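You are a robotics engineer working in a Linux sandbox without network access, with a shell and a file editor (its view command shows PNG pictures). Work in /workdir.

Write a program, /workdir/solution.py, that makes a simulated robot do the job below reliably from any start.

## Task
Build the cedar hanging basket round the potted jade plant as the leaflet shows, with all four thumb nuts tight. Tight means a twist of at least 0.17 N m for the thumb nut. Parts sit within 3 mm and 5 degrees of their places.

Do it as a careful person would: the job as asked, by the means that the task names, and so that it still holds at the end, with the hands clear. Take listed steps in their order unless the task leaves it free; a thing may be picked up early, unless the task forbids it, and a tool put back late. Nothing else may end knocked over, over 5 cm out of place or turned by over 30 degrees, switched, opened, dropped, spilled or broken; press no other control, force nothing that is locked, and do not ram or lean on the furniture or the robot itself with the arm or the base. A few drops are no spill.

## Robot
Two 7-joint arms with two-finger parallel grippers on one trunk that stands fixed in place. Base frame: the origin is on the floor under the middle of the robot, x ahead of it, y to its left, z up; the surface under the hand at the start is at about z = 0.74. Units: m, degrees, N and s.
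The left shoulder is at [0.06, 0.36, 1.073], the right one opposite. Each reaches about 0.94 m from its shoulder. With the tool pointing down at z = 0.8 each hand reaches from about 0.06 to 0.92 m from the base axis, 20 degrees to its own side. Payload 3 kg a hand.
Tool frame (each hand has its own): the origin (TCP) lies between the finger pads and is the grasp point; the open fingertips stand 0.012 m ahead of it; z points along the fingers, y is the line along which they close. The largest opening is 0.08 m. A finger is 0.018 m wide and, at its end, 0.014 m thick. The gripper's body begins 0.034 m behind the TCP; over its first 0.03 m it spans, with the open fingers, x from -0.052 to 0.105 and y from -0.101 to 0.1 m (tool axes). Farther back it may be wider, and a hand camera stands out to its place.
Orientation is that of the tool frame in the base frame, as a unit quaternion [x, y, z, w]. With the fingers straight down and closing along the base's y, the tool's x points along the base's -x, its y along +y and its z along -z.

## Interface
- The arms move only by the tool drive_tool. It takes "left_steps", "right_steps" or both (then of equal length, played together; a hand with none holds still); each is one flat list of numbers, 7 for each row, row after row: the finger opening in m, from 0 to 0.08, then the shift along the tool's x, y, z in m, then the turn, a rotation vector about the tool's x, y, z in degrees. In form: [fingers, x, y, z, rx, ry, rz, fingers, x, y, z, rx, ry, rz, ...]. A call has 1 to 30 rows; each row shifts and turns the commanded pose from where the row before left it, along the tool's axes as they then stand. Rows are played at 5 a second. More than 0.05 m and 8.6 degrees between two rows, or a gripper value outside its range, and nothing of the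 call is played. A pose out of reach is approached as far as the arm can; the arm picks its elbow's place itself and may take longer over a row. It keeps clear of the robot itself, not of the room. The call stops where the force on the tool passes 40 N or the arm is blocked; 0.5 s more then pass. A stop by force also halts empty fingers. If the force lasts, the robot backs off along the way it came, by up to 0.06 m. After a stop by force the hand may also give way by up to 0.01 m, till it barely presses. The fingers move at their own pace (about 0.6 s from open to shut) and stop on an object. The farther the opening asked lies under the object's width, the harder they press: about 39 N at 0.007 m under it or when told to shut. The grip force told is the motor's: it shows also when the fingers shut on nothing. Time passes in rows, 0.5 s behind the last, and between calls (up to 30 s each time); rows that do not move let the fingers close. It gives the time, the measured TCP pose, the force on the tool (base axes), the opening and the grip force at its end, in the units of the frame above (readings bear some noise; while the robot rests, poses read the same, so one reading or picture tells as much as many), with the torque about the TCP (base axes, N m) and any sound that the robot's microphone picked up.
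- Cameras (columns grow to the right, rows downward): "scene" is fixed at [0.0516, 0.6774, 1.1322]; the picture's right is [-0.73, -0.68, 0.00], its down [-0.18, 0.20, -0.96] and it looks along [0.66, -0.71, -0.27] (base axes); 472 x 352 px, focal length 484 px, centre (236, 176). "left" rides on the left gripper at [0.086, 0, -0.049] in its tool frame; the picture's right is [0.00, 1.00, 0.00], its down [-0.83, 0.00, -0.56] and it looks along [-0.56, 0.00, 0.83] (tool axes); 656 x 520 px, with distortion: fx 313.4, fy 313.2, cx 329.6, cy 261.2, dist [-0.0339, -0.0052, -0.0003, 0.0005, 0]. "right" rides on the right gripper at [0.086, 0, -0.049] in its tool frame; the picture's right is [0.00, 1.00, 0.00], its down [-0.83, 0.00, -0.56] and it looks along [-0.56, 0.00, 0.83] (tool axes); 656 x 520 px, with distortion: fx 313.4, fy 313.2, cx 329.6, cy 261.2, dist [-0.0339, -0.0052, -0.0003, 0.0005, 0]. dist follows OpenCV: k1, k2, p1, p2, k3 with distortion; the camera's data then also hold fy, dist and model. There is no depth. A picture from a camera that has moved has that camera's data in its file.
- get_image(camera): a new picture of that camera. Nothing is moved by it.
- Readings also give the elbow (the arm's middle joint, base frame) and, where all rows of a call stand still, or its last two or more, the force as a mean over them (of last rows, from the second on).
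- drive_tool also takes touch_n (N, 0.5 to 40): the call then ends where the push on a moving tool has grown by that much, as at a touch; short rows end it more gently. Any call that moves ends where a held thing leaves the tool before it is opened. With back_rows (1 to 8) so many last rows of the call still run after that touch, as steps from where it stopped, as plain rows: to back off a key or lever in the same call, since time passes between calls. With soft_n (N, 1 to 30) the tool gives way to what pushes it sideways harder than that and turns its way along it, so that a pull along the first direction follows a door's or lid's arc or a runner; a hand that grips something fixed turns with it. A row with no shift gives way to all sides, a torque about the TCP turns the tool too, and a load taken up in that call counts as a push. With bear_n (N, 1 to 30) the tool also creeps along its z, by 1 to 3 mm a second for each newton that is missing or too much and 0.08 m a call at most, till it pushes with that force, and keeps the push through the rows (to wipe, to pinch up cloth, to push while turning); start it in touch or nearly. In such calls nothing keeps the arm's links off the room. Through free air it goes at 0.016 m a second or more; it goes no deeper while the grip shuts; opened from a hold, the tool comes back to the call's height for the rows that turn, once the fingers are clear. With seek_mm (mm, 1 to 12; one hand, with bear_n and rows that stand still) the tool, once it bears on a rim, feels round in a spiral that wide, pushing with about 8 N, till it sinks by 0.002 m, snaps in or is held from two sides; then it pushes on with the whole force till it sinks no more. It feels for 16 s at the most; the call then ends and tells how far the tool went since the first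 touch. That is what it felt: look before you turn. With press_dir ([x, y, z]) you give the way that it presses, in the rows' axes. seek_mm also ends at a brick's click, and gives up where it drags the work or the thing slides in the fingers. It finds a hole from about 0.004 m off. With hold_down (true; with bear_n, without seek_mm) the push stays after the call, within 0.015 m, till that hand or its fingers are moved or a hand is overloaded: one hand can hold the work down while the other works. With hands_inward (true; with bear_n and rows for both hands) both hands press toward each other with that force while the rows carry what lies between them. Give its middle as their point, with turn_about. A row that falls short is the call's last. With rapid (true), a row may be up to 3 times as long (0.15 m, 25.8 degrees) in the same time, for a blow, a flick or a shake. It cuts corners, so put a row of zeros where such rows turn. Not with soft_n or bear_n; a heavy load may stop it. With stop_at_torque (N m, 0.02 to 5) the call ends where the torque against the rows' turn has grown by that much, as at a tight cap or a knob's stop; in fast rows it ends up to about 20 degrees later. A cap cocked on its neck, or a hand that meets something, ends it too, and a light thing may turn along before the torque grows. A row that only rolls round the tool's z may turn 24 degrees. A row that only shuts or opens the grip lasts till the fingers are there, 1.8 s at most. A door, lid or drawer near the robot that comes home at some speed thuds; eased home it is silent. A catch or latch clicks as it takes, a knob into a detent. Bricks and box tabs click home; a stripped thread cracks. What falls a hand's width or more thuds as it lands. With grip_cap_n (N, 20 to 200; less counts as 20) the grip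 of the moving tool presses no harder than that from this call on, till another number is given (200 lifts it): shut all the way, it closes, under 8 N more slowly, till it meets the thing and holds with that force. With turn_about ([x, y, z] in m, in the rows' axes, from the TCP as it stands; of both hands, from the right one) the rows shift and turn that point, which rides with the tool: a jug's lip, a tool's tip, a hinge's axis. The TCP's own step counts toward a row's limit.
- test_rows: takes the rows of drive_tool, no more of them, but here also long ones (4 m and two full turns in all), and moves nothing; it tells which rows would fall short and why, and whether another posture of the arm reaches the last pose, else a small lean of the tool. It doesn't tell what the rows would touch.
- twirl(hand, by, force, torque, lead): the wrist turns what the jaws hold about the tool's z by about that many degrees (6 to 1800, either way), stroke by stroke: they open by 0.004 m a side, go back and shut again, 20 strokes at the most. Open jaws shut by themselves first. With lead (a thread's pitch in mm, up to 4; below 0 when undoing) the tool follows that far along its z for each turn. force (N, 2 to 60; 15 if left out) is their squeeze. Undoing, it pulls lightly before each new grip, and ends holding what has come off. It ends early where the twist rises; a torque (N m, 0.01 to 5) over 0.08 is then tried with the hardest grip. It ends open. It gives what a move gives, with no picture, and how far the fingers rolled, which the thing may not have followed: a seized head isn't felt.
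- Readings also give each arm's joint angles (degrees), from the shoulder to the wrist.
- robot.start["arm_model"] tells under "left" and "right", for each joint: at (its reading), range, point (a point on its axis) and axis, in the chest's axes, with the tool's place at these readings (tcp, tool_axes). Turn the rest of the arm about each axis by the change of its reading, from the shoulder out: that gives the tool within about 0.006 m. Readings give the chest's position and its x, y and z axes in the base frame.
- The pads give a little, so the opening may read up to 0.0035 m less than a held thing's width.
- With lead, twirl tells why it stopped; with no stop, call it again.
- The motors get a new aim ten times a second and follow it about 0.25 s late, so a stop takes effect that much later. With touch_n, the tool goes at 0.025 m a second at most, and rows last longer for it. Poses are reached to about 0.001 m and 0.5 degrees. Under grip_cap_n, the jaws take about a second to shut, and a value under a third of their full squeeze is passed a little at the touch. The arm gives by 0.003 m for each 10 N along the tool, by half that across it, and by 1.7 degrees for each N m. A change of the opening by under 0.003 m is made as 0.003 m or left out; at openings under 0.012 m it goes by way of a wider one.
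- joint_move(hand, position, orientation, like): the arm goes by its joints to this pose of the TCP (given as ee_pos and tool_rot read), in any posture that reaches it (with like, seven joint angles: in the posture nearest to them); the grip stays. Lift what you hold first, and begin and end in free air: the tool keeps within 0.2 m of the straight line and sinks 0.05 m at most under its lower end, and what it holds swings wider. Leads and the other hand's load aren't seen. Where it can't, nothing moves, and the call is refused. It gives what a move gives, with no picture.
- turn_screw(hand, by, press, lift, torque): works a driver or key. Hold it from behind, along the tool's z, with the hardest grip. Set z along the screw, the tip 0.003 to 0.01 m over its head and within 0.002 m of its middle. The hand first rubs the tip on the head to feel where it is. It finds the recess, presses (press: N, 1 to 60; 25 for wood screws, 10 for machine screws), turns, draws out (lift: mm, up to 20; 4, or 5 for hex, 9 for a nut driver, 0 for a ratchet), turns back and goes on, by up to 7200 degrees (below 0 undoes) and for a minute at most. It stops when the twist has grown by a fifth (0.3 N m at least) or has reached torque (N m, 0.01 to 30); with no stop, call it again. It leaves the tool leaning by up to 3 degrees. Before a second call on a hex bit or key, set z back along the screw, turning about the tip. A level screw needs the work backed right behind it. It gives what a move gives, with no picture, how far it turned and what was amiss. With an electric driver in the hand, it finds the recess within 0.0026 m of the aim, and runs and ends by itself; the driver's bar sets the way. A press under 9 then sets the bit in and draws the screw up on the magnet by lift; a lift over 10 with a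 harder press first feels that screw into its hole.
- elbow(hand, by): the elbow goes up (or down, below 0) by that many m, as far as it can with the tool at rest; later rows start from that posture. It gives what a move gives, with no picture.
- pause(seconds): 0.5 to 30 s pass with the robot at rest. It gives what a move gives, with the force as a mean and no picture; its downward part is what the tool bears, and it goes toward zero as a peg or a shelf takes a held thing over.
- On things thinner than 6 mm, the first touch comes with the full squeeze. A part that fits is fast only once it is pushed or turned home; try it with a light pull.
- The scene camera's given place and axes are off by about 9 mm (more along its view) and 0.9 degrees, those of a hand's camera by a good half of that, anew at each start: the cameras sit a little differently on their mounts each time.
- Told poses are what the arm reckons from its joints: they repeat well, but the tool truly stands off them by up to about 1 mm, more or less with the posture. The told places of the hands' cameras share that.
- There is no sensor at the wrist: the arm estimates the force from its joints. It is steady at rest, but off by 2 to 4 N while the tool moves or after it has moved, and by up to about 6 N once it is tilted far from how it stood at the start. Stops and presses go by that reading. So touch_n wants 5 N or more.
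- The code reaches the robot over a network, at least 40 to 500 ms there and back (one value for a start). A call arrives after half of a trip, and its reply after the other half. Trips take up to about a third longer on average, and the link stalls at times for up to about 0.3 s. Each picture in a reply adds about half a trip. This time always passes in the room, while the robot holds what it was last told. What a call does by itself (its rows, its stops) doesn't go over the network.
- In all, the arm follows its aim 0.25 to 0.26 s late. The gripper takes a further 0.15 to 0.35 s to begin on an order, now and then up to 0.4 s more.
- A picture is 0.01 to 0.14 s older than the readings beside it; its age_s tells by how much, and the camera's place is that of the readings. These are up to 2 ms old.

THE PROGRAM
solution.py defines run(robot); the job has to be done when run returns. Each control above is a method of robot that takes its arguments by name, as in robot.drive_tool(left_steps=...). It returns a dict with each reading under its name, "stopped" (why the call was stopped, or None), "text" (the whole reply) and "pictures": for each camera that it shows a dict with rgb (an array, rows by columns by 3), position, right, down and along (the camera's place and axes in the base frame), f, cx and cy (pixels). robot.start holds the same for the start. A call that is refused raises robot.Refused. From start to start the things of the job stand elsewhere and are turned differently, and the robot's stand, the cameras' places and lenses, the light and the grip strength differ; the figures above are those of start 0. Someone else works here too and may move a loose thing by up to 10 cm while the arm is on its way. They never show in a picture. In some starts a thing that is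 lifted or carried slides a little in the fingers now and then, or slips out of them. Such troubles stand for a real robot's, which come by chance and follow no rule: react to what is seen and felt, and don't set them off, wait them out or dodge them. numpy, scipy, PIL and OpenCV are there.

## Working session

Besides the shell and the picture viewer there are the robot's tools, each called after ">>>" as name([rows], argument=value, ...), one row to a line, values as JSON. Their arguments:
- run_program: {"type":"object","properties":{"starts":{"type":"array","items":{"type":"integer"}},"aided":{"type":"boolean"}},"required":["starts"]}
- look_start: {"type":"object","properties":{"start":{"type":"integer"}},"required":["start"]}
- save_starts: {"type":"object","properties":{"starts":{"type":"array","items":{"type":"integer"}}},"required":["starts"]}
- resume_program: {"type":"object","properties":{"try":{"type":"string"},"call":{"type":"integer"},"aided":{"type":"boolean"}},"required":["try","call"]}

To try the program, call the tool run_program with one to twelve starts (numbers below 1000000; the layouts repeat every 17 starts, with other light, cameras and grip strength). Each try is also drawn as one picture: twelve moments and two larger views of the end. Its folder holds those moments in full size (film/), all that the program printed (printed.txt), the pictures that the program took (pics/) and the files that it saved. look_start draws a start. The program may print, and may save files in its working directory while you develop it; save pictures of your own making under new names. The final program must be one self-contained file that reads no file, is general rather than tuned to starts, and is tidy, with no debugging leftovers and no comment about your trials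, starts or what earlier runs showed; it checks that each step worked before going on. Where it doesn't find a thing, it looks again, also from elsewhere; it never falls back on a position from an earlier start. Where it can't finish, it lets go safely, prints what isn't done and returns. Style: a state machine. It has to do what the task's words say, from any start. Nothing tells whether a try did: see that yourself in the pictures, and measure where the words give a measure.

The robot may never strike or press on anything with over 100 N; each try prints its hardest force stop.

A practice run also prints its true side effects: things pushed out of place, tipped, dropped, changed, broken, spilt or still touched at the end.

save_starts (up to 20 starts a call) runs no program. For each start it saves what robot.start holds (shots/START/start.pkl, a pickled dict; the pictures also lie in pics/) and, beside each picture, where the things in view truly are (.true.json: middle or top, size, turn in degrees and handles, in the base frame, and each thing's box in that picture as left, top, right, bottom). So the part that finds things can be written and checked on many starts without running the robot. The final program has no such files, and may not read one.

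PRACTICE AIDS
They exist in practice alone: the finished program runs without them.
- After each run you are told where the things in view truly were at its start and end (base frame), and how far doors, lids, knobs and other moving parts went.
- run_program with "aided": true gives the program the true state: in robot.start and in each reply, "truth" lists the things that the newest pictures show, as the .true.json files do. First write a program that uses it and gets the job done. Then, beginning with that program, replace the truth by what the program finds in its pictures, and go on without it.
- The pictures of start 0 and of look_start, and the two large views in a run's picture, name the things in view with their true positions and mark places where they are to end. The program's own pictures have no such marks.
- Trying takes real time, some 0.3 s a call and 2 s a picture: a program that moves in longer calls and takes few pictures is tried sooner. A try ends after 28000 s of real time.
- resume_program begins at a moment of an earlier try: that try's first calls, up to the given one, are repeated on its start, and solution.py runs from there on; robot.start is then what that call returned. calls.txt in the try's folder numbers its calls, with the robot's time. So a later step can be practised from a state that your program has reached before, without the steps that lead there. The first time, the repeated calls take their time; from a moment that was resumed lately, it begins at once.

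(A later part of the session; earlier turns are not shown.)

```bash
cd /workdir && cat src/18_find.py src/24_grips.py
```

```text
# ---------------------------------------------------------------- finding things in a set of views

CELL = 0.0025
NEAREST = 0.35                        # nothing is put down nearer to the robot than this
LEAFLET_LEAN = 0.45                   # the leaflet leans back by at least this much for each metre of height
GRID = np.stack(np.meshgrid(np.arange(0.24, 1.06, CELL), np.arange(-0.72, 0.56, CELL), indexing="ij"), -1)


def stencil(shape, axes, heights=(-1, 1), growth=0.0):
    """A grid mask of what a turned shape fills between two heights, round its origin."""
    half = int((np.abs(shape.cloud[:, :2]).max() * 1.5 + growth) / CELL) + 2
    mask = np.zeros((2 * half + 1,) * 2, np.uint8)
    for part in shape.solids:
        points = part.surface() @ axes.T
        points = points[(points[:, 2] >= heights[0]) & (points[:, 2] <= heights[1])]
        if len(points):
            cv2.fillConvexPoly(mask, cv2.convexHull(np.rint(points[:, 1::-1] / CELL + half).astype(np.int32)), 1)
    return grown(mask, growth)


def grown(mask, by):
    size = 2 * int(round(abs(by) / CELL)) + 1
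    operation = cv2.dilate if by > 0 else cv2.erode
    return operation(mask.astype(np.uint8), cv2.getStructuringElement(cv2.MORPH_ELLIPSE, (size, size))) > 0


def footprint(things, growth):
    mask = np.zeros(GRID.shape[:2], np.uint8)
    for thing in things:
        cells = np.rint((thing.cloud[:, :2] - GRID[0, 0]) / CELL).astype(np.int32)
        cv2.fillConvexPoly(mask, cv2.convexHull(cells[:, ::-1].copy()), 1)
    return grown(mask, growth)


def is_new(part, scene):
    """Whether a part is not just one of its kind, or a rail, over again."""
    own = footprint([part], 0)
    scene = scene + [Thing(SLAT, thing.pose @ rail) for thing in scene if thing.shape is FLOOR for rail in RAILS]
    like = [other for other in scene if other.shape is part.shape and abs(other.pose.p[2] - part.pose.p[2]) < 0.015]
    return all((own & footprint([other], 0)).sum() < 0.4 * own.sum() for other in like)


def is_free(shape, pose, scene):
    """Whether a pose keeps a part off the place that the basket takes up."""
    floors = [thing.pose for thing in scene if thing.shape is FLOOR]
    return all(np.abs((floor.inverse() @ pose)(shape.cloud)[:, :2]).max(1).min() > 0.085 for floor in floors)


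def lacking(shape, things):
    return KIT[shape] - sum(thing.shape is shape for thing in things)


def leaf_yaw(offsets, weights):
    """The plant's yaw, from how green it is at some offsets from its trunk: the leaves spread along its y axis."""
    return np.degrees(np.angle((weights * (offsets[..., 0] + 1j * offsets[..., 1]) ** 2).sum())) / 2 - 90


Trial = namedtuple("Trial", "share pose")


class Finder:
    """Lays the views over each other on level planes, and finds the things where they agree."""

    def __init__(self, views, level):
        self.views, self.level = views, level

    def counts(self, height, *names):
        """For each cell of a plane, how many views show each of these materials there."""
        points = np.dstack([GRID[::2, ::2], np.full(GRID[::2, ::2].shape[:2], self.level + height)])
        fine = np.indices(GRID.shape[:2], np.float32)[::-1] / 2
        sums = np.zeros((len(names),) + GRID.shape[:2], np.float32)
        for view in self.views:
            near = np.linalg.norm(points - view.camera.p, axis=2, keepdims=True) < 0.62
            coarse = np.dstack([view.project(points), near]).astype(np.float32)
            pixels = cv2.remap(coarse, *fine, cv2.INTER_LINEAR, borderMode=cv2.BORDER_REPLICATE)
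            shown = view.sample("open", pixels) * pixels[..., 2]
            sums += [shown * view.sample(name, pixels) for name in names]
        return sums

    def evidence(self, height, name):
        """Near one where views see the material and none sees the table."""
        hits, misses = self.counts(height, name, "table")
        return hits / (hits + 3 * misses + 0.7)

    def candidates(self, layers, shape, yaws, least, apart, count):
        """Level poses at which the shape's slices, each given as (map, heights), fit best."""
        best, best_yaw = np.full(GRID.shape[:2], -1.0, np.float32), np.zeros(GRID.shape[:2])
        for yaw in yaws:
            score = 0
            for values, heights in layers:
                inside = stencil(shape, spin("z", yaw), heights)
                border = grown(inside, 0.0075) & ~grown(inside, 0.0025)
                kernel = inside / inside.sum() - 0.6 * border / border.sum()
                score = score + cv2.filter2D(values, -1, kernel.astype(np.float32)) / len(layers)
            best_yaw[score > best] = yaw
            best = np.maximum(best, score)
        poses = []
        while len(poses) < count and best.max() > least:
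            cell = np.unravel_index(best.argmax(), best.shape)
            poses.append(flat_pose(*GRID[cell], self.level - shape.low[2], best_yaw[cell]))
            best[np.linalg.norm(GRID - GRID[cell], axis=2) < apart] = -1
        return poses

    def tried(self, thing, pose, scene, give=ON_TABLE):
        """How well a thing fits from this pose on, and the pose that it comes to."""
        before, thing.pose = thing.pose, pose
        share, count = fit(thing, best_views(thing, self.views), scene, give, (0.008, 0.004, 0.002), riders=thing.slats(scene))
        fitted, thing.pose = thing.pose, before
        return Trial(share if count > 12 else 0.0, fitted)

    def place(self, thing, poses, scene, least):
        """Gives a thing the best pose that fits from these on. False if none does."""
        best = max([self.tried(thing, pose, scene) for pose in poses] + [Trial(0.0, None)], key=lambda trial: trial.share)
        if best.share > least:
            thing.pose = best.pose
        return best.share > least

    def recognise(self, part, scene, least=0.5):
        """Fits a loose part where it is thought to be; if it fits poorly there, in the other ways that it might lie."""
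        best = self.tried(part, part.pose, scene, ON_TABLE if abs(part.cloud[:, 2].min() - self.level) < 0.003 else ANYHOW)
        if best.share < 0.88:
            ways = ways_to_lie(part.shape, part.pose, self.level)
            others = [self.tried(part, pose, scene) for pose in ways if is_free(part.shape, pose, scene)]
            best = max([best] + others, key=lambda trial: trial.share + 0.08 * (trial is best) + 0.04 * (trial.pose.tilt < 1))
        if best.share < 0.75 and part.shape is not NUT:
            leaning = self.tried(part, best.pose, scene, ANYHOW)
            best = leaning if leaning.share > best.share + 0.15 else best
        if best.share > least:
            part.pose = best.pose
        return best.share > least

    def floor(self, floor, scene):
        """Finds the floor, with the slats that are on it, anywhere on the table."""
        slats = [Block("wood", slat.place.p, np.abs(slat.place.R) @ (SLAT.high - SLAT.low)) for slat in floor.slats(scene)]
        top = max([RAIL_TOP] + [slat.middle[2] + SLAT_SIDE / 2 for slat in slats])
        layers = [(self.evidence(top - 0.002, "wood"), (top - 0.012, top + 0.001)),
                  (self.evidence(top - 0.024, "wood"), (top - 0.032, top - 0.012))]
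        poses = self.candidates(layers, Shape("stack", FLOOR.solids + slats), np.arange(0, 180, 4.0), 0.1, 0.04, 3)
        yaw = floor.pose.yaw
        poses = [flat_pose(*pose.p, yaw + wrap(pose.yaw + turn - yaw, 180)) for pose in poses for turn in (0, 90)]
        return self.place(floor, poses, scene, 0.5)

    def plants(self, scene):
        layers = [(self.evidence(z, "green"), (z - 0.012, z + 0.012)) for z in (0.025, 0.055)]
        plant = Thing(PLANT, Pose(UP))
        if self.place(plant, self.candidates(layers, PLANT, [0.0], 0.15, 0.04, 4), scene, 0.45):
            yield plant

    def turn_by_leaves(self, plant):
        """The pot is round, so only the leaves tell the plant's yaw."""
        top = plant.pose(0.13 * UP)
        offsets = GRID - top[:2]
        weight = sum(self.evidence(top[2] + z - self.level, "green") ** 4 for z in (-0.015, 0, 0.015))
        yaw = leaf_yaw(offsets, weight * (np.linalg.norm(offsets, axis=2) < 0.06))
        plant.pose = plant.pose @ flat_pose(0, 0, 0, wrap(yaw - plant.pose.yaw, 180))

    def hangers(self, scene):
        layers = []
        for z in (0.002, 0.025, 0.05):
            hits, seen = self.counts(z, "wire", "open")
            layers.append((hits / (seen + 1.5), (z - 0.006, z + 0.006)))
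        hanger = Thing(HANGER, Pose(UP))
        if self.place(hanger, self.candidates(layers, HANGER, np.arange(0, 90, 2.0), 0.01, 0.02, 5), scene, 0.45):
            turned = [hanger.pose @ flat_pose(0, 0, 0, yaw) for yaw in (0, 90)]
            loop = np.array([part.a for part in HANGER.solids if part.material == "loop"])
            hanger.pose = max(turned, key=lambda pose: sum(view.at("wire", pose(loop)).sum() for view in self.views))
            yield hanger

    def several(self, shape, evidence, yaws, scene):
        for pose in self.candidates([(evidence, (-1, 1))], shape, yaws, 0.2, 0.012, 6 * KIT[shape]):
            part = Thing(shape, pose)
            if is_new(part, scene) and self.recognise(part, scene, 0.6) and is_new(part, scene):
                yield part

    def slats(self, scene):
        wood = self.evidence(SLAT_SIDE - 0.001, "wood") * ~footprint([t for t in scene if t.shape is FLOOR], 0.004)
        yield from self.several(SLAT, wood, np.arange(0, 180, 2.0), scene)

    def nuts(self, scene):
        yield from self.several(NUT, self.evidence(0.012, "brass"), [0.0], scene)

    def ridges(self, centre, scene, count=8):
        """Poses near a point at which the top of a slat, level or sloping, would best explain wood above all that is known."""
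        step, reach, half = 2 * CELL, 40, 20
        corner = np.rint((centre[:2] - GRID[0, 0]) / step).astype(int) - reach - half
        origin = np.r_[GRID[0, 0] + corner * step, self.level + 0.02 - half * step]
        volume = np.zeros((2 * (reach + half),) * 2 + (2 * half + 24,), np.float32)
        for k in range(half, volume.shape[2] - 8):
            warm, seen = self.counts(origin[2] + k * step - self.level, "warm", "open")
            plane = np.pad(cv2.blur(warm / (seen + 0.5), (3, 3))[::2, ::2], len(volume))
            volume[..., k] = plane[corner[0] + len(volume):, corner[1] + len(volume):][:len(volume), :len(volume)]
        known = np.zeros(volume.shape, bool)
        cells = np.rint((np.vstack([thing.cloud for thing in scene]) - origin) / step).astype(int)
        known[tuple(cells[np.all((cells >= 0) & (cells < volume.shape), 1)].T)] = True
        layers = [np.where(ndimage.binary_dilation(known), 0, volume), -0.4 * volume]
        found = []
        for yaw, slope in product(range(0, 180, 4), range(-48, 49, 6)):
            axes = spin("z", yaw) @ spin("y", slope)
            cells = [(layers[side != 0], half + np.rint(axes @ (along, side, 0) / step).astype(int))
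                     for along in np.linspace(-0.092, 0.092, 11) for side in (-0.017, 0, 0.017)]
            score = sum(layer[i:i + 2 * reach, j:j + 2 * reach, k:k + 24] for layer, (i, j, k) in cells)
            top = origin + step * (half + np.array(np.unravel_index(score.argmax(), score.shape)))
            found.append(Trial(score.max(), Pose(top - SLAT_SIDE / 2 * axes[:, 2], axes)))
        poses = []
        for _, pose in sorted(found, key=lambda trial: -trial.share):
            apart = all(pose.gap(other)[0] > 0.015 or abs(pose.R[:, 0] @ other.R[:, 0]) < 0.975 for other in poses)
            if apart and len(poses) < count:
                poses.append(pose)
        return poses

    def perches(self, lost, scene):
        """Poses in which a part that is not on the table may have come to rest."""
        if lost.shape is SLAT:
            return [pose @ rolled(roll) for pose in self.ridges(lost.pose.p, scene) for roll in range(-30, 121, 30)]
        if lost.shape is NUT:
            return [pose.raised(z) for z in (BOARD_TOP, SLAT_SIDE, RAIL_TOP, STACK_TOP - SLAT_SIDE, STACK_TOP, STACK_TOP + 0.009)
                    for pose in self.candidates([(self.evidence(z + 0.012, "brass"), (-1, 1))], NUT, [0.0], 0.3, 0.012, 5)]
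        seat = scene[0].pose @ SEATS[lost.shape][0]
        poses = [Pose(at_height(place, seat.p[2]) + shift, seat.R) for place in (seat.p, lost.pose.p)
                 for shift in product((0, -0.012, 0.012), (0, -0.012, 0.012), (0.003, 0.013))]
        if lost.shape is HANGER:
            wood, seen = self.counts(STACK_TOP + KNOB.middle[2], "wood", "open")
            knobs = self.candidates([(wood / (seen + 1.5), (-1, 1))], KNOB, [0.0], 0.2, 0.03, 2)
            poses += [flat_pose(*knob.p[:2], seat.p[2], lost.pose.yaw + turn) for knob in knobs for turn in range(-40, 41, 10)]
        return poses

    def perched(self, lost, scene):
        """A lost part that lies or leans on something, if the views show one."""
        trials = [Trial(0.0, pose) for pose in self.perches(lost, scene)]
        for keep in (6, 3, 1):
            trials = [self.tried(Thing(lost.shape, pose), pose, scene, ANYHOW) for _, pose in trials]
            trials = [trial for trial in trials if is_new(Thing(lost.shape, trial.pose), scene)]
            trials = sorted(trials, key=lambda trial: -trial.share)[:keep]
        return [Thing(lost.shape, pose) for share, pose in trials
                if share > 0.55 and pose(lost.shape.cloud)[:, 2].min() > self.level - 0.004]

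    def kit(self, known):
        """All parts that the views show. Those known from before are first looked for where they were."""
        floor = next((thing for thing in known if thing.shape is FLOOR), Thing(FLOOR, Pose(UP)))
        if not (known and self.place(floor, [floor.pose], known, 0.5) or self.floor(floor, known)):
            return []
        things = [floor] + [thing for thing in known if thing.base is floor]
        for part in known:
            if part.loose and self.recognise(part, known) and is_new(part, things):
                things.append(part)
        for shape, search in ((PLANT, self.plants), (HANGER, self.hangers), (SLAT, self.slats), (NUT, self.nuts)):
            for part in islice(search(things), lacking(shape, things)):
                things.append(part)
        for part in known:
            if part not in things and lacking(part.shape, things):
                things += self.perched(part, things)
        for part in things:
            if part.shape is PLANT and part.loose:
                self.turn_by_leaves(part)
        return things

    def surroundings(self, things):
        """The cells of the table that are free for the job, and points on the walls of all that is not part of it."""
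        table, white, seen = self.counts(0.0, "table", "white", "open")
        own = footprint(things, 0.008)
        leaflet = grown(grown(grown((white > 0.45 * seen + 0.2) & ~own, -0.0075), 0.0575), -0.05)
        other = grown(grown((table < 0.25 * seen + 0.3) & ~own & ~grown(leaflet, 0.03), -0.015), 0.015)
        for z in (0.1, 0.15, 0.2, 0.25):
            green, seen = self.counts(z, "green", "open")
            leaves = (green > 0.75 * seen) & (seen > 2.5) & ~footprint([t for t in things if t.shape is PLANT], 0.05)
            other |= grown(grown(leaves, -0.005), 0.005)
        points = []
        for mask, lean in ((leaflet, LEAFLET_LEAN), (other, 0.0)):
            wall = GRID[::3, ::3][(mask & ~grown(mask, -0.0075) & (GRID[..., 0] > NEAREST))[::3, ::3]]
            points += [np.c_[wall + (lean * z, 0), np.full(len(wall), self.level + z)] for z in np.arange(0.005, 0.28, 0.01)]
        return ~leaflet & ~other & (GRID[..., 0] > NEAREST), np.vstack(points)


# ---------------------------------------------------------------- seats and ways to take hold

HOVER = 0.06                          # the hand looks from this far above a grip
NUT_PITCHES = (-14, -20, -26)         # at a nut the hand leans away from the hanger by one of these
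NUT_WIDTH, NUT_OPENING, ROD_WIDTH = 0.0245, 0.035, 0.0055
THREAD_LENGTH = 0.006                 # a nut drops onto its rod till it stands this far above its seat


def slat_seat(layer, side):
    turn = spin("z", 90 * (layer % 2))
    return Pose(turn @ (0, side * ROD_OFFSET, RAIL_TOP + (layer + 0.5) * SLAT_SIDE), turn)


# Where the parts belong in the floor's frame, in the leaflet's order.
SEATS = {SLAT: [slat_seat(layer, side) for layer in range(3) for side in (-1, 1)],
         PLANT: [Pose(BOARD_TOP * UP)],
         HANGER: [Pose(STACK_TOP * UP)],
         NUT: [Pose(corner + (STACK_TOP + EYE_THICKNESS + NUT_HEIGHT / 2) * UP) for corner in CORNERS]}


class Use(Enum):
    BUILD = "held so that it can be built in"
    CARRY = "held so that it can be put elsewhere"
    SLIDE = "gripped and slid over the table"
    TUG = "gripped by a rod and drawn over the table"
    RAKE = "drawn nearer by the fingertips behind it"


# The tool's pose in the thing's frame, the opening on the way there, the width once shut, and a cost.
Grip = namedtuple("Grip", "use pose opening width cost")


def slat_grips():
    for yaw, pitch, along, opening in product((0, 180), (15, 0, 30), (0, 0.03, -0.03, 0.06, -0.06, -0.08), (0.032, 0.025)):
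        use = Use.BUILD if pitch == 15 and along == 0 else Use.CARRY
        pose = Pose((along - 0.004) * heading(yaw) + 0.0065 * UP, tool_axes(yaw, pitch))
        yield Grip(use, pose, opening, SLAT_SIDE, 3 * abs(along) + abs(pitch - 15) / 150 - 10 * opening)
    for yaw, pitch, along in product((90, 270), (35, -30, 45), (0, 0.03, -0.03, 0.055, -0.055, 0.08, -0.08)):
        axes = tool_axes(yaw + 180 * (pitch < 0), pitch)
        edge = np.array([along, 0, SLAT_SIDE / 2]) - SLAT_SIDE / 2 * heading(yaw)
        pose = Pose(edge + axes @ (0.0115 * np.sign(pitch), 0, -0.004), axes)
        yield Grip(Use.RAKE, pose, float(np.clip(0.16 - 2 * abs(along), 0.0, 0.06)), None, 6 * abs(along))


def nut_grip(yaw, pitch):
    use = Use.BUILD if pitch in NUT_PITCHES else Use.CARRY
    return Grip(use, Pose(0.009 * UP, tool_axes(yaw, pitch)), NUT_OPENING, NUT_WIDTH, abs(pitch) / 100)


def nut_grips():
    return [nut_grip(yaw, pitch) for yaw, pitch in product(range(0, 360, 20), NUT_PITCHES + (20, 45))]


def plant_grips():
    for yaw, pitch in product((90, 270), (0, 12)):
        yield Grip(Use.BUILD, Pose(0.129 * UP, tool_axes(yaw, pitch)), 0.04, 0.0165, pitch / 50)


def hanger_grips():
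    for yaw, pitch in product((0, 180), (0, 12, 24)):
        axes = tool_axes(yaw, pitch)
        yield Grip(Use.BUILD, Pose(0.2245 * UP - 0.009 * axes[:, 2], axes), 0.03, 0.0046, pitch / 100)
    for yaw, pitch in product(range(0, 360, 15), (50, 60)):
        yield Grip(Use.CARRY, Pose(0.195 * UP, tool_axes(yaw, pitch)), 0.06, 0.026, pitch / 100)


def bar_grips(bar):
    """Grips for sliding the basket by one of its rails or slats, given by its pose in the floor's frame."""
    for yaw, along, pitch in product((0, 180), (0, 0.03, 0.045, -0.045), (0, 15)):
        pose = bar @ Pose(along * heading(yaw) + 0.0105 * UP, tool_axes(yaw, pitch))
        yield Grip(Use.SLIDE, pose, 0.032, SLAT_SIDE, abs(along) + pitch / 100)


def fitting(shape, grips):
    """Those grips in which the hand clears the thing itself."""
    room = Room([], shape.cloud, shape.low[2])
    return [grip for grip in grips if room.clear(hand_hulls(grip.pose, grip.opening))]


GRIPS = {shape: fitting(shape, grips()) for shape, grips in
         ((SLAT, slat_grips), (NUT, nut_grips), (PLANT, plant_grips), (HANGER, hanger_grips))}


# A part with the axes `before` is taken, and swung about the fingers' closing line till it has the axes `after`.
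# A swing that does not help it upright only takes it to a better place.
Swing = namedtuple("Swing", "before grip after helps")


def make_swing(before, point, yaw, pitches, opening, width):
    """The TCP is at `point` from the part's origin, in the base's axes, and the hand's pitch goes from one value to another."""
    start, end = (tool_axes(yaw, pitch) for pitch in pitches)
    grip = Grip(Use.CARRY, Pose(before.T @ point, before.T @ start), opening, width, 0.0)
    return Swing(before, grip, end @ start.T @ before, pitches[0] != pitches[1])


def slat_swings():
    """A slat on its side is stood on end, taken by its other two faces and laid down."""
    for (start, end), yaw in product(((45, -45), (-15, 75), (30, -60)), (0, 180)):
        point = 0.085 * heading(yaw) + 0.0068 * UP
        on_side, flat = (make_swing(axes, point, yaw + 180 * (start < 0), (start, end), 0.036, SLAT_SIDE)
                         for axes in (spin("x", 90), np.eye(3)))
        yield on_side
        yield Swing(flat.after, flat.grip._replace(opening=0.045), flat.before, True)


def nut_swings():
    """A nut on its side is swung till it falls upright; one upside down, till it falls on its side."""
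    swings = []
    for tilt, turn in [(tilt, 0) for tilt in NUT_TILTS] + [(180, turn) for turn in range(0, 180, 30)]:
        pose = lying(NUT, spin("y", tilt) @ spin("z", turn), np.zeros(3), 0.0)
        point = pose(0.007 * UP * (1 if tilt < 180 else -1))
        point = at_height(point, max(point[2], 0.0168)) - pose.p
        for yaw, pitches in product((0, 180), product((45, 20, 0, -30), repeat=2)):
            swing = make_swing(pose.R, point, yaw, pitches, NUT_OPENING, NUT_WIDTH)
            rest = Pose(point, swing.after).tilt
            if rest < (26 if tilt < 180 else 110) or pitches[0] == pitches[1]:
                swings.append((not swing.helps, rest if swing.helps else abs(pitches[0]), swing))
    return [swing for *_, swing in sorted(swings, key=lambda entry: entry[:2])]


SWINGS = {SLAT: list(slat_swings()), NUT: nut_swings()}
```

```bash
cd /workdir && cat src/26_world.py
```

```text
# ---------------------------------------------------------------- planning

# A thing's way to a goal pose in one grip, and the loose things that have to go first.
Move = namedtuple("Move", "arm thing grip goal blockers")


class Stroke(namedtuple("Stroke", "arm pitch low high")):
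    """The yaws between which an arm's hand, at one pitch, can turn at a rod without meeting the hanger."""

    @property
    def width(self):
        return self.high - self.low

    @property
    def middle(self):
        return (self.low + self.high) / 2


# Turned like this and standing about here, the basket offers each rod to one of the arms.
NUT_SITE = flat_pose(0.57, -0.04, 0, 0)
LEAST_STROKE, SHORT_STROKE = 60, 45
UPPER_WORKS = np.vstack([SEATS[shape][0](shape.cloud) for shape in (PLANT, HANGER)])
OPEN_BASKET = np.vstack([FLOOR.cloud] + [seat(shape.cloud) for shape in (SLAT, PLANT) for seat in SEATS[shape]])
WHOLE_BASKET = np.vstack([OPEN_BASKET, SEATS[HANGER][0](HANGER.cloud)])


class World:
    """Where everything is, and what the hands can do there."""

    def __init__(self, arms, level, things, free, fixed):
        self.arms, self.level, self.things, self.free, self.fixed = arms, level, things, free, fixed
        self.floor = next(thing for thing in things if thing.shape is FLOOR)
        self.goal, self.tight = None, []

    def loose(self, shape):
        return [thing for thing in self.things if thing.shape is shape and thing.loose]

    @property
    def standing(self):
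        return [thing for thing in self.things if thing.base not in self.arms]

    def built(self, shape=None):
        return [thing for thing in self.things if thing.base is self.floor and shape in (None, thing.shape)]

    def open_seats(self, shape):
        """The seats that are next for a kind of part."""
        seats = [seat for seat in SEATS[shape] if all(seat.gap(thing.place)[0] > 0.016 for thing in self.built(shape))]
        return [seat for seat in seats if seat.p[2] < seats[0].p[2] + 0.001]

    def settle(self, part):
        """Counts a part as built in if it sits in an open seat; a nut, if it sits on its rod."""
        place = self.floor.pose.inverse() @ part.pose
        highest, tilt, turn = (THREAD_LENGTH, 8.0, 180.0) if part.shape is NUT else (0.0, 2.5, 4.0)
        for seat in self.open_seats(part.shape):
            aside, above = np.linalg.norm((place.p - seat.p)[:2]), place.p[2] - seat.p[2]
            square = place.tilt < tilt and abs(wrap(place.yaw - seat.yaw, 180)) < turn
            if square and aside < 0.0022 and -0.006 < above < highest + 0.003:
                part.base, part.place = self.floor, flat_pose(*place.p[:2], seat.p[2] + np.clip(above, 0, highest), place.yaw)
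        return not part.loose

    def threaded(self, part):
        """Whether a part is a nut that has taken hold of a rod."""
        place = self.floor.pose.inverse()(part.pose.p)
        return part.shape is NUT and np.linalg.norm(np.abs(place[:2]) - ROD_OFFSET) < 0.005 and place[2] < ROD_TOP + 0.005

    def seat_of(self, part):
        return min(SEATS[part.shape], key=lambda seat: seat.gap(part.place)[0])

    def stays(self, part, views):
        """Whether a part that was built in is still in its seat, as far as the views show it."""
        seen = Thing(part.shape, part.pose)
        share, count = fit(seen, views, [thing for thing in self.things if thing is not part], KNOWN, (0.004, 0.002))
        return count < 30 or share > 0.35 and (self.floor.pose @ self.seat_of(part)).gap(seen.pose)[0] < 0.0045

    def room(self, *without):
        return Room([thing for thing in self.things if thing not in without], self.fixed, self.level)

    def access(self, arm, tool, opening, room, margin=0.0):
        """The loose things in the hand's way down to a pose; None if it can't go there."""
        if not (arm.chain.reaches(tool) and arm.chain.reaches(tool.raised(HOVER))):
            return None
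        return room.in_the_way(approach_hulls(arm, tool, opening), margin)

    # ------------------------------------------------------------ routes

    @staticmethod
    def lowest(arm, corners, room, margin):
        """The corners of a way, raised to the least height at which it is clear; None if there is no such height."""
        def clear(tool):
            hulls = arm_hulls(arm, tool, max(arm.opening, arm.width))
            hulls += thing_hull(arm.load.shape, (tool @ arm.load.place).raised(-margin), 0.004) if arm.load else []
            return (arm.chain.reaches(tool, 0.003, 3.0) or cramped and tool.gap(arm.pose)[0] < 0.08) and room.clear(hulls, margin)

        cramped = not arm.chain.reaches(arm.pose, 0.003, 3.0)
        for z in np.arange(min(corner.p[2] for corner in corners), 1.26, 0.015):
            higher = [corner.raised(max(0.0, z - corner.p[2])) for corner in corners]
            corners = [new if arm.chain.reaches(new, 0.008, 3.0) else old for new, old in zip(higher, corners)]
            way = corners[:1] + [tool for a, b in zip(corners, corners[1:]) for tool in arm.chain.path(a, b, 0.02, 6.0)]
            if all(map(clear, way[::4] + way)):
                return corners
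        return None

    def route(self, arm, goal):
        """Corners of a way up, across and down to a tool pose, as low as it is clear; if need be by a detour."""
        room = self.room(arm.load)
        corners = arm.load and self.low_route(arm, goal, room)
        detours = [[Pose([x, y * arm.side, 1.1], end.R)] for x, y in ((0.56, 0.2), (0.66, 0.05)) for end in (goal, arm.pose)]
        first, last = map(arm.chain.straightened, (arm.pose, goal))
        for detour, margin in product([[]] + detours, (0.012, 0.003, -0.001)):
            corners = corners or self.lowest(arm, [arm.pose, *first, *detour, *last, goal], room, margin)
        if not corners:
            raise Trouble("no clear way for the %s hand" % arm.name)
        return corners + [goal]

    def low_route(self, arm, goal, room):
        """Corners of a way that keeps a load near the table, round the basket rather than over it; or None."""
        load = arm.load

        def height(tool):
            return (load.shape.cloud @ (tool.R @ load.place.R)[2]).min() + tool(load.place.p)[2] - self.level

        def toil(a, b):
            return 0.002 + np.hypot(*(b.p - a.p)[:2]) * (0.025 + (height(a) + height(b)) / 2) + 0.03 * abs(b.p[2] - a.p[2])

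        low = goal.raised(0.02 - height(goal))
        stops = [low.shifted(at_height(self.floor.pose(0.21 * np.array([x, y, 0])) - goal(load.place.p), 0))
                 for x, y in product((-1, 0, 1), repeat=2) if x or y]
        stops = [stop for stop in stops if stop(load.place.p)[0] > NEAREST + 0.02] + [low]
        stops = [arm.pose] + list(filter(arm.chain.reaches, stops)) + [goal]
        costs, legs = np.array([[toil(a, b) for b in stops] for a in stops]), {}
        while len(legs) < 30:
            way, before = [len(stops) - 1], dijkstra(costs, indices=0, return_predecessors=True)[1]
            while way[0] > 0:
                way.insert(0, before[way[0]])
            if way[0] < 0:
                break
            untried = next((leg for leg in zip(way, way[1:]) if leg not in legs), None)
            if untried is None:
                return [corner for leg in zip(way, way[1:]) for corner in legs[leg]]
            a, b = (stops[i] for i in untried)
            leg = legs[untried] = self.lowest(arm, [a, b], room, 0.012)
            costs[untried] = toil(*leg) + 0.03 * (leg[0].gap(a)[0] + leg[1].gap(b)[0]) if leg else np.inf
        return None

    def outlook(self, arm, over):
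        """A tool pose beside the one that holds the load over its seat, for a second view of the rods."""
        outward, asides = at_height((over @ arm.load.place).p - self.floor.pose.p, 0), []
        if arm.load.shape is SLAT:
            asides = [outward, 0.7 * outward, -outward]
        if arm.load.shape is NUT:
            side = over.R[:, 1] * np.copysign(1, over.R[:, 1] @ (arm.pose.p - over.p))
            asides = [way * length * side + out * unit(outward)
                      for length, out in ((0.05, 0.04), (0.035, 0), (0.02, 0)) for way in (1, -1)]
        room = self.room(arm.load)
        tools = sorted(map(over.shifted, asides), key=lambda tool: tool(arm.load.place.p)[0] < NEAREST + 0.07)
        return next((tool for tool in tools if self.access(arm, tool, arm.width, room) == []
                     and room.clear(thing_hull(arm.load.shape, tool @ arm.load.place))), over)

    # ------------------------------------------------------------ single moves

    def strain(self, arm, tool):
        posture = arm.chain.posture(tool)
        return 3 * max(0.0, 0.08 - posture.spare) + abs(posture.roll - arm.chain.roll_range.mean()) / 1500

    def grips(self, thing, uses):
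        """The ways to reach for a thing where it is, as (cost, arm, grip)."""
        found = [(grip.cost + self.strain(arm, thing.pose @ grip.pose), arm, grip)
                 for grip in GRIPS[thing.shape] if grip.use in uses
                 for arm in self.arms if arm.chain.reaches(thing.pose @ grip.pose)]
        return sorted(found, key=lambda entry: entry[0])

    def transfer(self, things, goals, uses):
        """The best move of one of the things to one of the poses that goals(arm, grip) gives, or None."""
        options = []
        for thing in things:
            for cost, arm, grip in self.grips(thing, uses):
                options += [(cost + self.strain(arm, goal @ grip.pose) + thing.pose.gap(goal)[0] + thing.pose.gap(goal)[1] / 900,
                             Move(arm, thing, grip, goal, None))
                            for goal in goals(arm, grip) if arm.chain.reaches(goal @ grip.pose)]
        options.sort(key=lambda option: option[0])
        rooms, best = {}, None
        for margin in (0.0015, 0.0):
            for _, move in options:
                if move.thing not in rooms:
                    rooms[move.thing] = self.room(move.thing)
                blockers = []
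                for pose in (move.thing.pose, move.goal):
                    met = self.access(move.arm, pose @ move.grip.pose, move.grip.opening, rooms[move.thing], margin)
                    blockers = None if met is None else blockers + [thing for thing in met if thing not in blockers]
                    if blockers is None or best and len(blockers) >= len(best.blockers):
                        break
                else:
                    best = move._replace(blockers=blockers)
                    if not blockers:
                        return best
        return best

    def spots(self, thing, kept, axes=None):
        """Poses for a thing on the bare table outside the cells `kept`, the nearest first; upright unless axes are given."""
        taken = ~self.free | kept | footprint([Thing(FLOOR, self.goal or self.floor.pose)], 0.11 if thing.shape.tall else 0.03)
        for other in self.things:
            if other is not thing:
                wide = thing.shape.tall and other.shape.tall or PLANT in (thing.shape, other.shape)
                taken = taken | footprint([other], 0.05 if wide else 0.028)
        turns = range(-150, 181, 30)
        if axes is None:
            axes = spin("z", thing.pose.yaw)
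            turns = {SLAT: range(-90, 91, 30), HANGER: (-30, 0, 30), PLANT: (-45, 0, 45, 90)}.get(thing.shape, (0,))
        found = []
        for turn in turns:
            turned = lying(thing.shape, spin("z", turn) @ axes, thing.pose.p, self.level)
            outline = stencil(thing.shape, turned.R, growth=0.005).astype(np.float32)
            overlap = cv2.filter2D(taken.astype(np.float32), -1, outline)
            places = GRID[::12, ::12][overlap[::12, ::12] < 0.5]
            far = [np.linalg.norm(places - arm.chain.shoulder[:2], axis=1) > 0.76 for arm in self.arms]
            costs = np.linalg.norm(places - turned.p[:2], axis=1) + turned.gap(thing.pose)[1] / 1000 + 0.08 * np.any(far, 0)
            found += [(cost, Pose([*place, turned.p[2]], turned.R))
                      for cost, place, out in zip(costs, places, np.all(far, 0)) if not out]
        return [pose for _, pose in sorted(found, key=lambda entry: entry[0])]

    def landing(self, shape, pose):
        """How a part comes to lie when it is let go on the table in a pose."""
        axes = spin("z", pose.yaw) if Thing(shape, pose).upright else pose.R
        if shape is NUT and 30 < pose.tilt < 150:
            axes = spin("z", bearing(pose.R[:, 2])) @ spin("y", min(NUT_TILTS, key=lambda tilt: abs(tilt - pose.tilt)))
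        return lying(shape, axes, pose.p, self.level)

    def holds(self, thing, uses, room, count=8):
        """The cheapest few (arm, grip) that nothing hinders."""
        found = []
        for margin in (0.0015, 0.0):
            for _, arm, grip in self.grips(thing, uses):
                if len(found) < count and self.access(arm, thing.pose @ grip.pose, grip.opening, room, margin) == []:
                    found.append((arm, grip))
            if found:
                break
        return found

    def shift(self, thing, kept, good=None):
        """A move of a thing to the nearest good spot outside the cells `kept`, or None."""
        holds, room = self.holds(thing, (Use.BUILD, Use.CARRY), self.room(thing)), self.later_room(thing)
        good = good or (lambda pose: self.holds(Thing(thing.shape, pose), (Use.BUILD,), room, 1))
        for spot in self.spots(thing, kept)[:400] if holds else []:
            for arm, grip in holds:
                if self.access(arm, spot @ grip.pose, grip.opening + 0.006, room, 0.003) == []:
                    if good(spot):
                        return Move(arm, thing, grip, spot, [])
                    break
        return None

    def rake(self, thing, good=lambda pose: True, room=None):
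        """A move that draws a slat nearer, to the first good place or else as far as it goes; or None."""
        room, best = room or self.room(thing), None
        for arm, grip in self.holds(thing, (Use.RAKE,), room, 4):
            way = unit(at_height(-(thing.pose @ grip.pose).R[:, 2], 0))
            if way @ unit(arm.chain.shoulder - thing.pose.p) < 0.3:
                continue
            for length in np.arange(0.01, 0.13, 0.01):
                goal = thing.pose.shifted(length * way)
                if (self.access(arm, goal @ grip.pose, grip.opening, room) != []
                        or not room.clear(thing_hull(SLAT, goal, 0.015 * (length > 0.02)))):
                    break
                if length > 0.025 and good(goal.shifted(-0.01 * way)):
                    return Move(arm, thing, grip, goal, [])
                if length > 0.045 and (best is None or best.grip is grip and length < 0.075):
                    best = Move(arm, thing, grip, goal, [])
        return best

    def make_way(self, blockers, kept):
        """A move that gets one of these things out of the cells `kept`, or else frees one of them; or None."""
        for thing in sorted(blockers, key=lambda thing: thing.pose.p[0]):
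            move = self.shift(thing, kept)
            if move:
                return move
        for thing in blockers:
            blocked = self.transfer([thing], lambda arm, grip: [thing.pose], (Use.BUILD, Use.CARRY))
            for other in blocked.blockers if blocked else []:
                move = self.shift(other, kept | around(thing.pose.p, 0.14))
                if move:
                    return move
        return next(filter(None, map(self.rake, blockers)), None)

    def toward(self, things, goals):
        """The next move toward building one of the things in: that move itself, or one that prepares it."""
        direct = self.transfer(things, goals, (Use.BUILD,))
        if direct and not direct.blockers:
            return direct, True
        if direct:
            kept = around((direct.thing.pose @ direct.grip.pose).p, 0.13) | around(direct.goal.p, 0.13)
            move = self.make_way(direct.blockers, kept)
            if move:
                return move, False
        for thing in sorted(things, key=lambda thing: thing.pose.p[0]):
            def good(pose):
                old, thing.pose = thing.pose, pose
                move = self.transfer([thing], goals, (Use.BUILD,))
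                thing.pose = old
                return move and not move.blockers

            raked = self.rake(thing, good)
            move = raked if raked and good(raked.goal) else self.shift(thing, False, good) or raked
            if move:
                return move, False
        move = self.make_way(things, around(self.floor.pose.p, 0.15))
        move = move or self.tug(lambda: any(self.holds(thing, (Use.BUILD, Use.CARRY), self.room(thing), 1) for thing in things))
        if move is None:
            raise Trouble("no way to take the %s" % things[0].shape.name)
        return move, False

    def tug(self, freed):
        """A move that draws the basket away by one of its rods, so far that freed() holds; or None."""
        start, whole, others = self.floor.pose, self.room(), self.room(self.floor, *self.built())
        for length, seat in product((0.05, 0.08, 0.11, 0.14), SEATS[NUT]):
            way = [start.shifted(part * length * unit(start.R @ at_height(seat.p, 0))) for part in (0.5, 1)]
            if not others.clear([hull for pose in way for hull in thing_hull(FLOOR, pose, 0.002)]):
                continue
            self.floor.pose = way[-1]
            helps = freed() and (not self.built() or self.workable(way[-1], SHORT_STROKE))
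            self.floor.pose = start
            width = NUT_WIDTH if seat not in self.open_seats(NUT) else ROD_WIDTH
            for arm, turn, pitch in product(self.arms, (0, 20, -20, 40, -40), NUT_PITCHES) if helps else []:
                grip = Grip(Use.TUG, Pose(seat.p) @ nut_grip(bearing(-seat.p) + turn, pitch).pose, NUT_OPENING, width, 0.0)
                if (arm.chain.reaches(start @ grip.pose) and whole.clear(arm_hulls(arm, start @ grip.pose, grip.opening)[1:])
                        and all(self.access(arm, pose @ grip.pose, grip.opening, others) == [] for pose in way)):
                    return Move(arm, self.floor, grip, way[-1], [])
        return None

    # ------------------------------------------------------------ parts that have fallen

    def perched(self, part):
        """Whether a part is a slat that lies or leans on something."""
        on_end = abs(part.pose.R[2, 0]) > 0.99 and part.pose.p[2] < self.level + 0.105
        return part.loose and part.shape is SLAT and part.pose.p[2] > self.level + 0.0135 and not on_end

    def lay_flat(self, slat, good):
        """A move that lays a slat on a good spot of the table, with that face up that is uppermost now; or None."""
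        pose = slat.pose @ rolled(180 * (slat.pose.R[2, 1:].sum() < 0))
        roll = rolled(-90 * (pose.R[2, 1] > pose.R[2, 2]))
        slat.pose = pose @ roll
        move = self.shift(slat, False, lambda spot: good(spot @ roll.inverse())) if slat.pose.tilt < 60 else None
        slat.pose = pose
        return move and move._replace(grip=move.grip._replace(use=Use.CARRY, pose=roll @ move.grip.pose),
                                      goal=move.goal @ roll.inverse())

    def swings(self, part, room):
        """The swings that suit the way a part lies, as (arm, swing, the loose things in the way)."""
        for swing in SWINGS.get(part.shape, []):
            tool = part.pose @ swing.grip.pose
            if swing.before[2] @ part.pose.R[2] > (0.75 if part.shape is SLAT else 0.95):
                for arm in sorted(self.arms, key=lambda arm: self.strain(arm, tool)):
                    met = self.access(arm, tool, swing.grip.opening, room)
                    if met is not None:
                        yield arm, swing, met

    def toward_upright(self, part):
        """The next move toward getting a part to lie on the table the right way up."""
        room, later = self.room(part), self.later_room(part)

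        def good(spot):
            landed = Thing(part.shape, self.landing(part.shape, spot))
            if landed.upright:
                return self.holds(landed, (Use.BUILD,), later, 1)
            return any(swing.helps and not met for _, swing, met in self.swings(landed, room))

        move = (self.perched(part) and self.lay_flat(part, good)
                or part.shape is NUT and part.pose.tilt < 60 and self.shift(part, False))
        if move:
            return move
        options = list(self.swings(part, room))
        free = [[(arm, swing) for arm, swing, met in options if not met and swing.helps == helps] for helps in (True, False)]
        for arm, swing in free[0][:6] + free[1][:4]:
            for spot in self.spots(part, False, swing.after)[:1500]:
                spot = spot.raised(0.002 * (part.shape is NUT))
                if self.access(arm, spot @ swing.grip.pose, swing.grip.opening, room, 0.003) == [] and good(spot):
                    return Move(arm, part, swing.grip, spot, [])
        move = self.lay_flat(part, good) if part.shape is SLAT and not self.perched(part) else None
        move = move or self.make_way(min([met for _, _, met in options if met], key=len, default=[]), around(part.pose.p, 0.14))
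        move = move or self.tug(lambda: any(not met for _, _, met in self.swings(part, self.room(part))))
        if move is None:
            raise Trouble("no way to turn the %s the right way up" % part.shape.name)
        return move

    def nut_goals(self, seat, strokes):
        """The nut is set on its rod halfway through a stroke."""
        def goals(arm, grip):
            poses = [Pose(self.floor.pose(seat.p), tool_axes(stroke.middle, stroke.pitch) @ grip.pose.R.T)
                     for stroke in strokes if stroke.arm is arm]
            return [pose for pose in poses if pose.tilt < 1]
        return goals

    def seat_goals(self, shape):
        poses = [self.floor.pose @ seat @ flat_pose(0, 0, 0, yaw) for seat in self.open_seats(shape) for yaw in (0, 180)]
        return lambda arm, grip: poses

    # ------------------------------------------------------------ where the basket has to stand

    def strokes(self, floor, seat):
        """For each arm and pitch the widest stroke at a rod of the whole basket, with the floor at the pose `floor`."""
        room = Room([], np.vstack([self.fixed, floor(UPPER_WORKS)]), self.level)
        nut = floor(seat.p)
        for pitch, arm in product(NUT_PITCHES, self.arms):
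            best, low = Stroke(arm, pitch, 0, 0), None
            for yaw in bearing(floor.p - nut) + np.arange(-50, 51, 5.0):
                tools = [Pose(nut + z * UP, tool_axes(yaw, pitch)) for z in (0.009, 0.035)]
                if all(arm.chain.reaches(tool) and room.clear([(tool, PALM), (tool, FLANGE)] + link_hulls(arm, tool), 0.003)
                       for tool in tools):
                    low = yaw if low is None else low
                    best = Stroke(arm, pitch, low, yaw) if yaw - low > best.width else best
                else:
                    low = None
            yield best

    def workable(self, floor, least=LEAST_STROKE):
        """Whether all nuts can be turned with the floor at this pose."""
        return all(any(stroke.width >= least for stroke in self.strokes(floor, seat)) for seat in SEATS[NUT])

    def obtainable(self, part, floor):
        """Whether a part that lies far out can be fetched past the basket, with the floor at this pose."""
        room = Room([], np.vstack([self.fixed, floor(WHOLE_BASKET if part.shape is NUT else OPEN_BASKET)]), self.level)
        return self.holds(part, (Use.CARRY,), room, 1) or self.rake(part, lambda pose: False, room)

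    def next_rod(self):
        """The seat of a nut that is hardest to work at, and the strokes that leave room to set a nut on there."""
        strokes = {seat: list(self.strokes(self.floor.pose, seat)) for seat in self.open_seats(NUT)}
        seat = min(strokes, key=lambda seat: max(stroke.width for stroke in strokes[seat]))
        return seat, [stroke for stroke in strokes[seat] if stroke.width >= 40]

    def later_room(self, thing):
        """The room round a thing once the whole basket stands at its site."""
        others = [other for other in self.things if other is not thing]
        return Room(others, np.vstack([self.fixed, (self.goal or self.floor.pose)(WHOLE_BASKET)]), self.level)

    def tidy(self, kept=False):
        """A move that puts aside a thing that the whole basket would keep the hands from, or None."""
        site = self.goal or self.floor.pose
        empty, room = Room([], np.empty((0, 3)), self.level), Room([], site(WHOLE_BASKET), self.level)
        stranded = [thing for thing in self.things if thing.loose and np.linalg.norm(thing.pose.p - site.p) < 0.27
                    and self.holds(thing, (Use.BUILD,), empty, 1) and not self.holds(thing, (Use.BUILD,), room, 1)]
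        return next(filter(None, (self.shift(thing, kept) for thing in stranded)), None)

    def sweep(self, goal):
        """The floor's poses on its way to a goal: toward the robot, then sideways, then round."""
        start = self.floor.pose
        corners = [start, Pose([goal.p[0], *start.p[1:]], start.R), Pose(goal.p, start.R), goal]
        poses = [start]
        for a, b in zip(corners, corners[1:]):
            count = int(max(a.gap(b)[0] / 0.03, a.gap(b)[1] / 6)) + 1
            poses += [a.nudged(a.twist_to(b) * (i + 1) / count) for i in range(count)]
        return poses

    def slide(self, goal):
        """A move that slides the basket to a goal, or None."""
        bars = [thing.place for thing in self.built(SLAT)] or RAILS
        grips = [grip for bar in bars if bar.p[2] > max(bar.p[2] for bar in bars) - 0.01 for grip in bar_grips(bar)]
        whole, others = self.room(), self.room(self.floor, *self.built())
        poses = self.sweep(goal)
        swept = others.in_the_way([hull for pose in poses[1:] for hull in thing_hull(FLOOR, pose, 0.006)])
        options = [(grip.cost + self.strain(arm, self.floor.pose @ grip.pose) + self.strain(arm, goal @ grip.pose), arm, grip)
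                   for grip in grips for arm in self.arms if swept is not None]
        best = None
        for _, arm, grip in sorted(options, key=lambda option: option[0]):
            met = [self.access(arm, pose @ grip.pose, grip.opening, others if i else whole)
                   for i, pose in enumerate(poses[::2] + [goal])]
            rolls = [arm.chain.posture(pose @ grip.pose).roll for pose in poses]
            if None not in met and np.ptp(rolls) < 150:
                blockers = list(dict.fromkeys(sum(met, swept)))
                if best is None or len(blockers) < len(best.blockers):
                    best = Move(arm, self.floor, grip, goal, blockers)
                if len(blockers) == len(swept):
                    break
        return best

    def toward_site(self):
        """The next move toward getting the basket to a workable place with room round it; None once it is there."""
        if self.built(PLANT):
            return None if self.workable(self.floor.pose, SHORT_STROKE) else self.tug(lambda: True)
        self.goal = self.goal or self.site()
        if self.goal is None:
            return self.tidy()
        move = self.slide(self.goal)
        kept = footprint([Thing(FLOOR, pose) for pose in self.sweep(self.goal)], 0.015)
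        if move and move.blockers:
            tools = [around((pose @ move.grip.pose).p, 0.12) for pose in (self.floor.pose, self.goal)]
            tall = any(thing.shape.tall for thing in move.blockers)
            move = self.make_way(move.blockers, kept | np.any(tools, 0) if tall else kept)
        elif move:
            move = self.tidy(kept) or move
        if move is None:
            self.goal = None
            raise Trouble("no way to bring the basket within reach")
        return move

    def sites(self):
        """Poses for the floor near NUT_SITE, those first that take the least moving of things and keep off the table's edge."""
        start, others = self.floor.pose, self.room(self.floor, *self.built())
        options = []
        for dx, dy, turn in product(np.arange(-0.06, 0.05, 0.02), np.arange(-0.1, 0.11, 0.02), (-10, -5, 0, 5)):
            goal = flat_pose(*NUT_SITE.p[:2] + (dx, dy), self.level, start.yaw + wrap(NUT_SITE.yaw - start.yaw, 90) + turn)
            hulls = [hull for pose in self.sweep(goal)[1:] for hull in thing_hull(FLOOR, pose, 0.006)]
            met = others.in_the_way(hulls + thing_hull(FLOOR, goal, 0.045))
            if met is not None:
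                near = sum(thing.shape.tall and np.linalg.norm(thing.pose.p - goal.p) < 0.22 for thing in others.things)
                options.append((len(met) + near + 4 * np.hypot(dx, dy) + 30 * max(0, -dx - 0.02) + abs(turn) / 50, goal))
        return [goal for _, goal in sorted(options, key=lambda option: option[0])]

    def site(self):
        """A better pose for the floor, at which the nuts can be turned and the far parts fetched; None if it may stay."""
        far = [part for part in self.things if part.loose and not self.grips(part, (Use.BUILD,))]
        for wanted in (far, []):
            def suits(floor, least):
                return all(self.obtainable(part, floor) for part in wanted) and self.workable(floor, least)

            if suits(self.floor.pose, LEAST_STROKE):
                return None
            for least, goal in product((LEAST_STROKE + 10, LEAST_STROKE + 5), self.sites()):
                if suits(goal, least) and self.slide(goal):
                    return goal if np.any(np.array(goal.gap(self.floor.pose)) > (0.008, 2.0)) else None
        raise Trouble("no place for the basket")


def around(point, radius):
    return np.linalg.norm(GRID - point[:2], axis=2) < radius
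```

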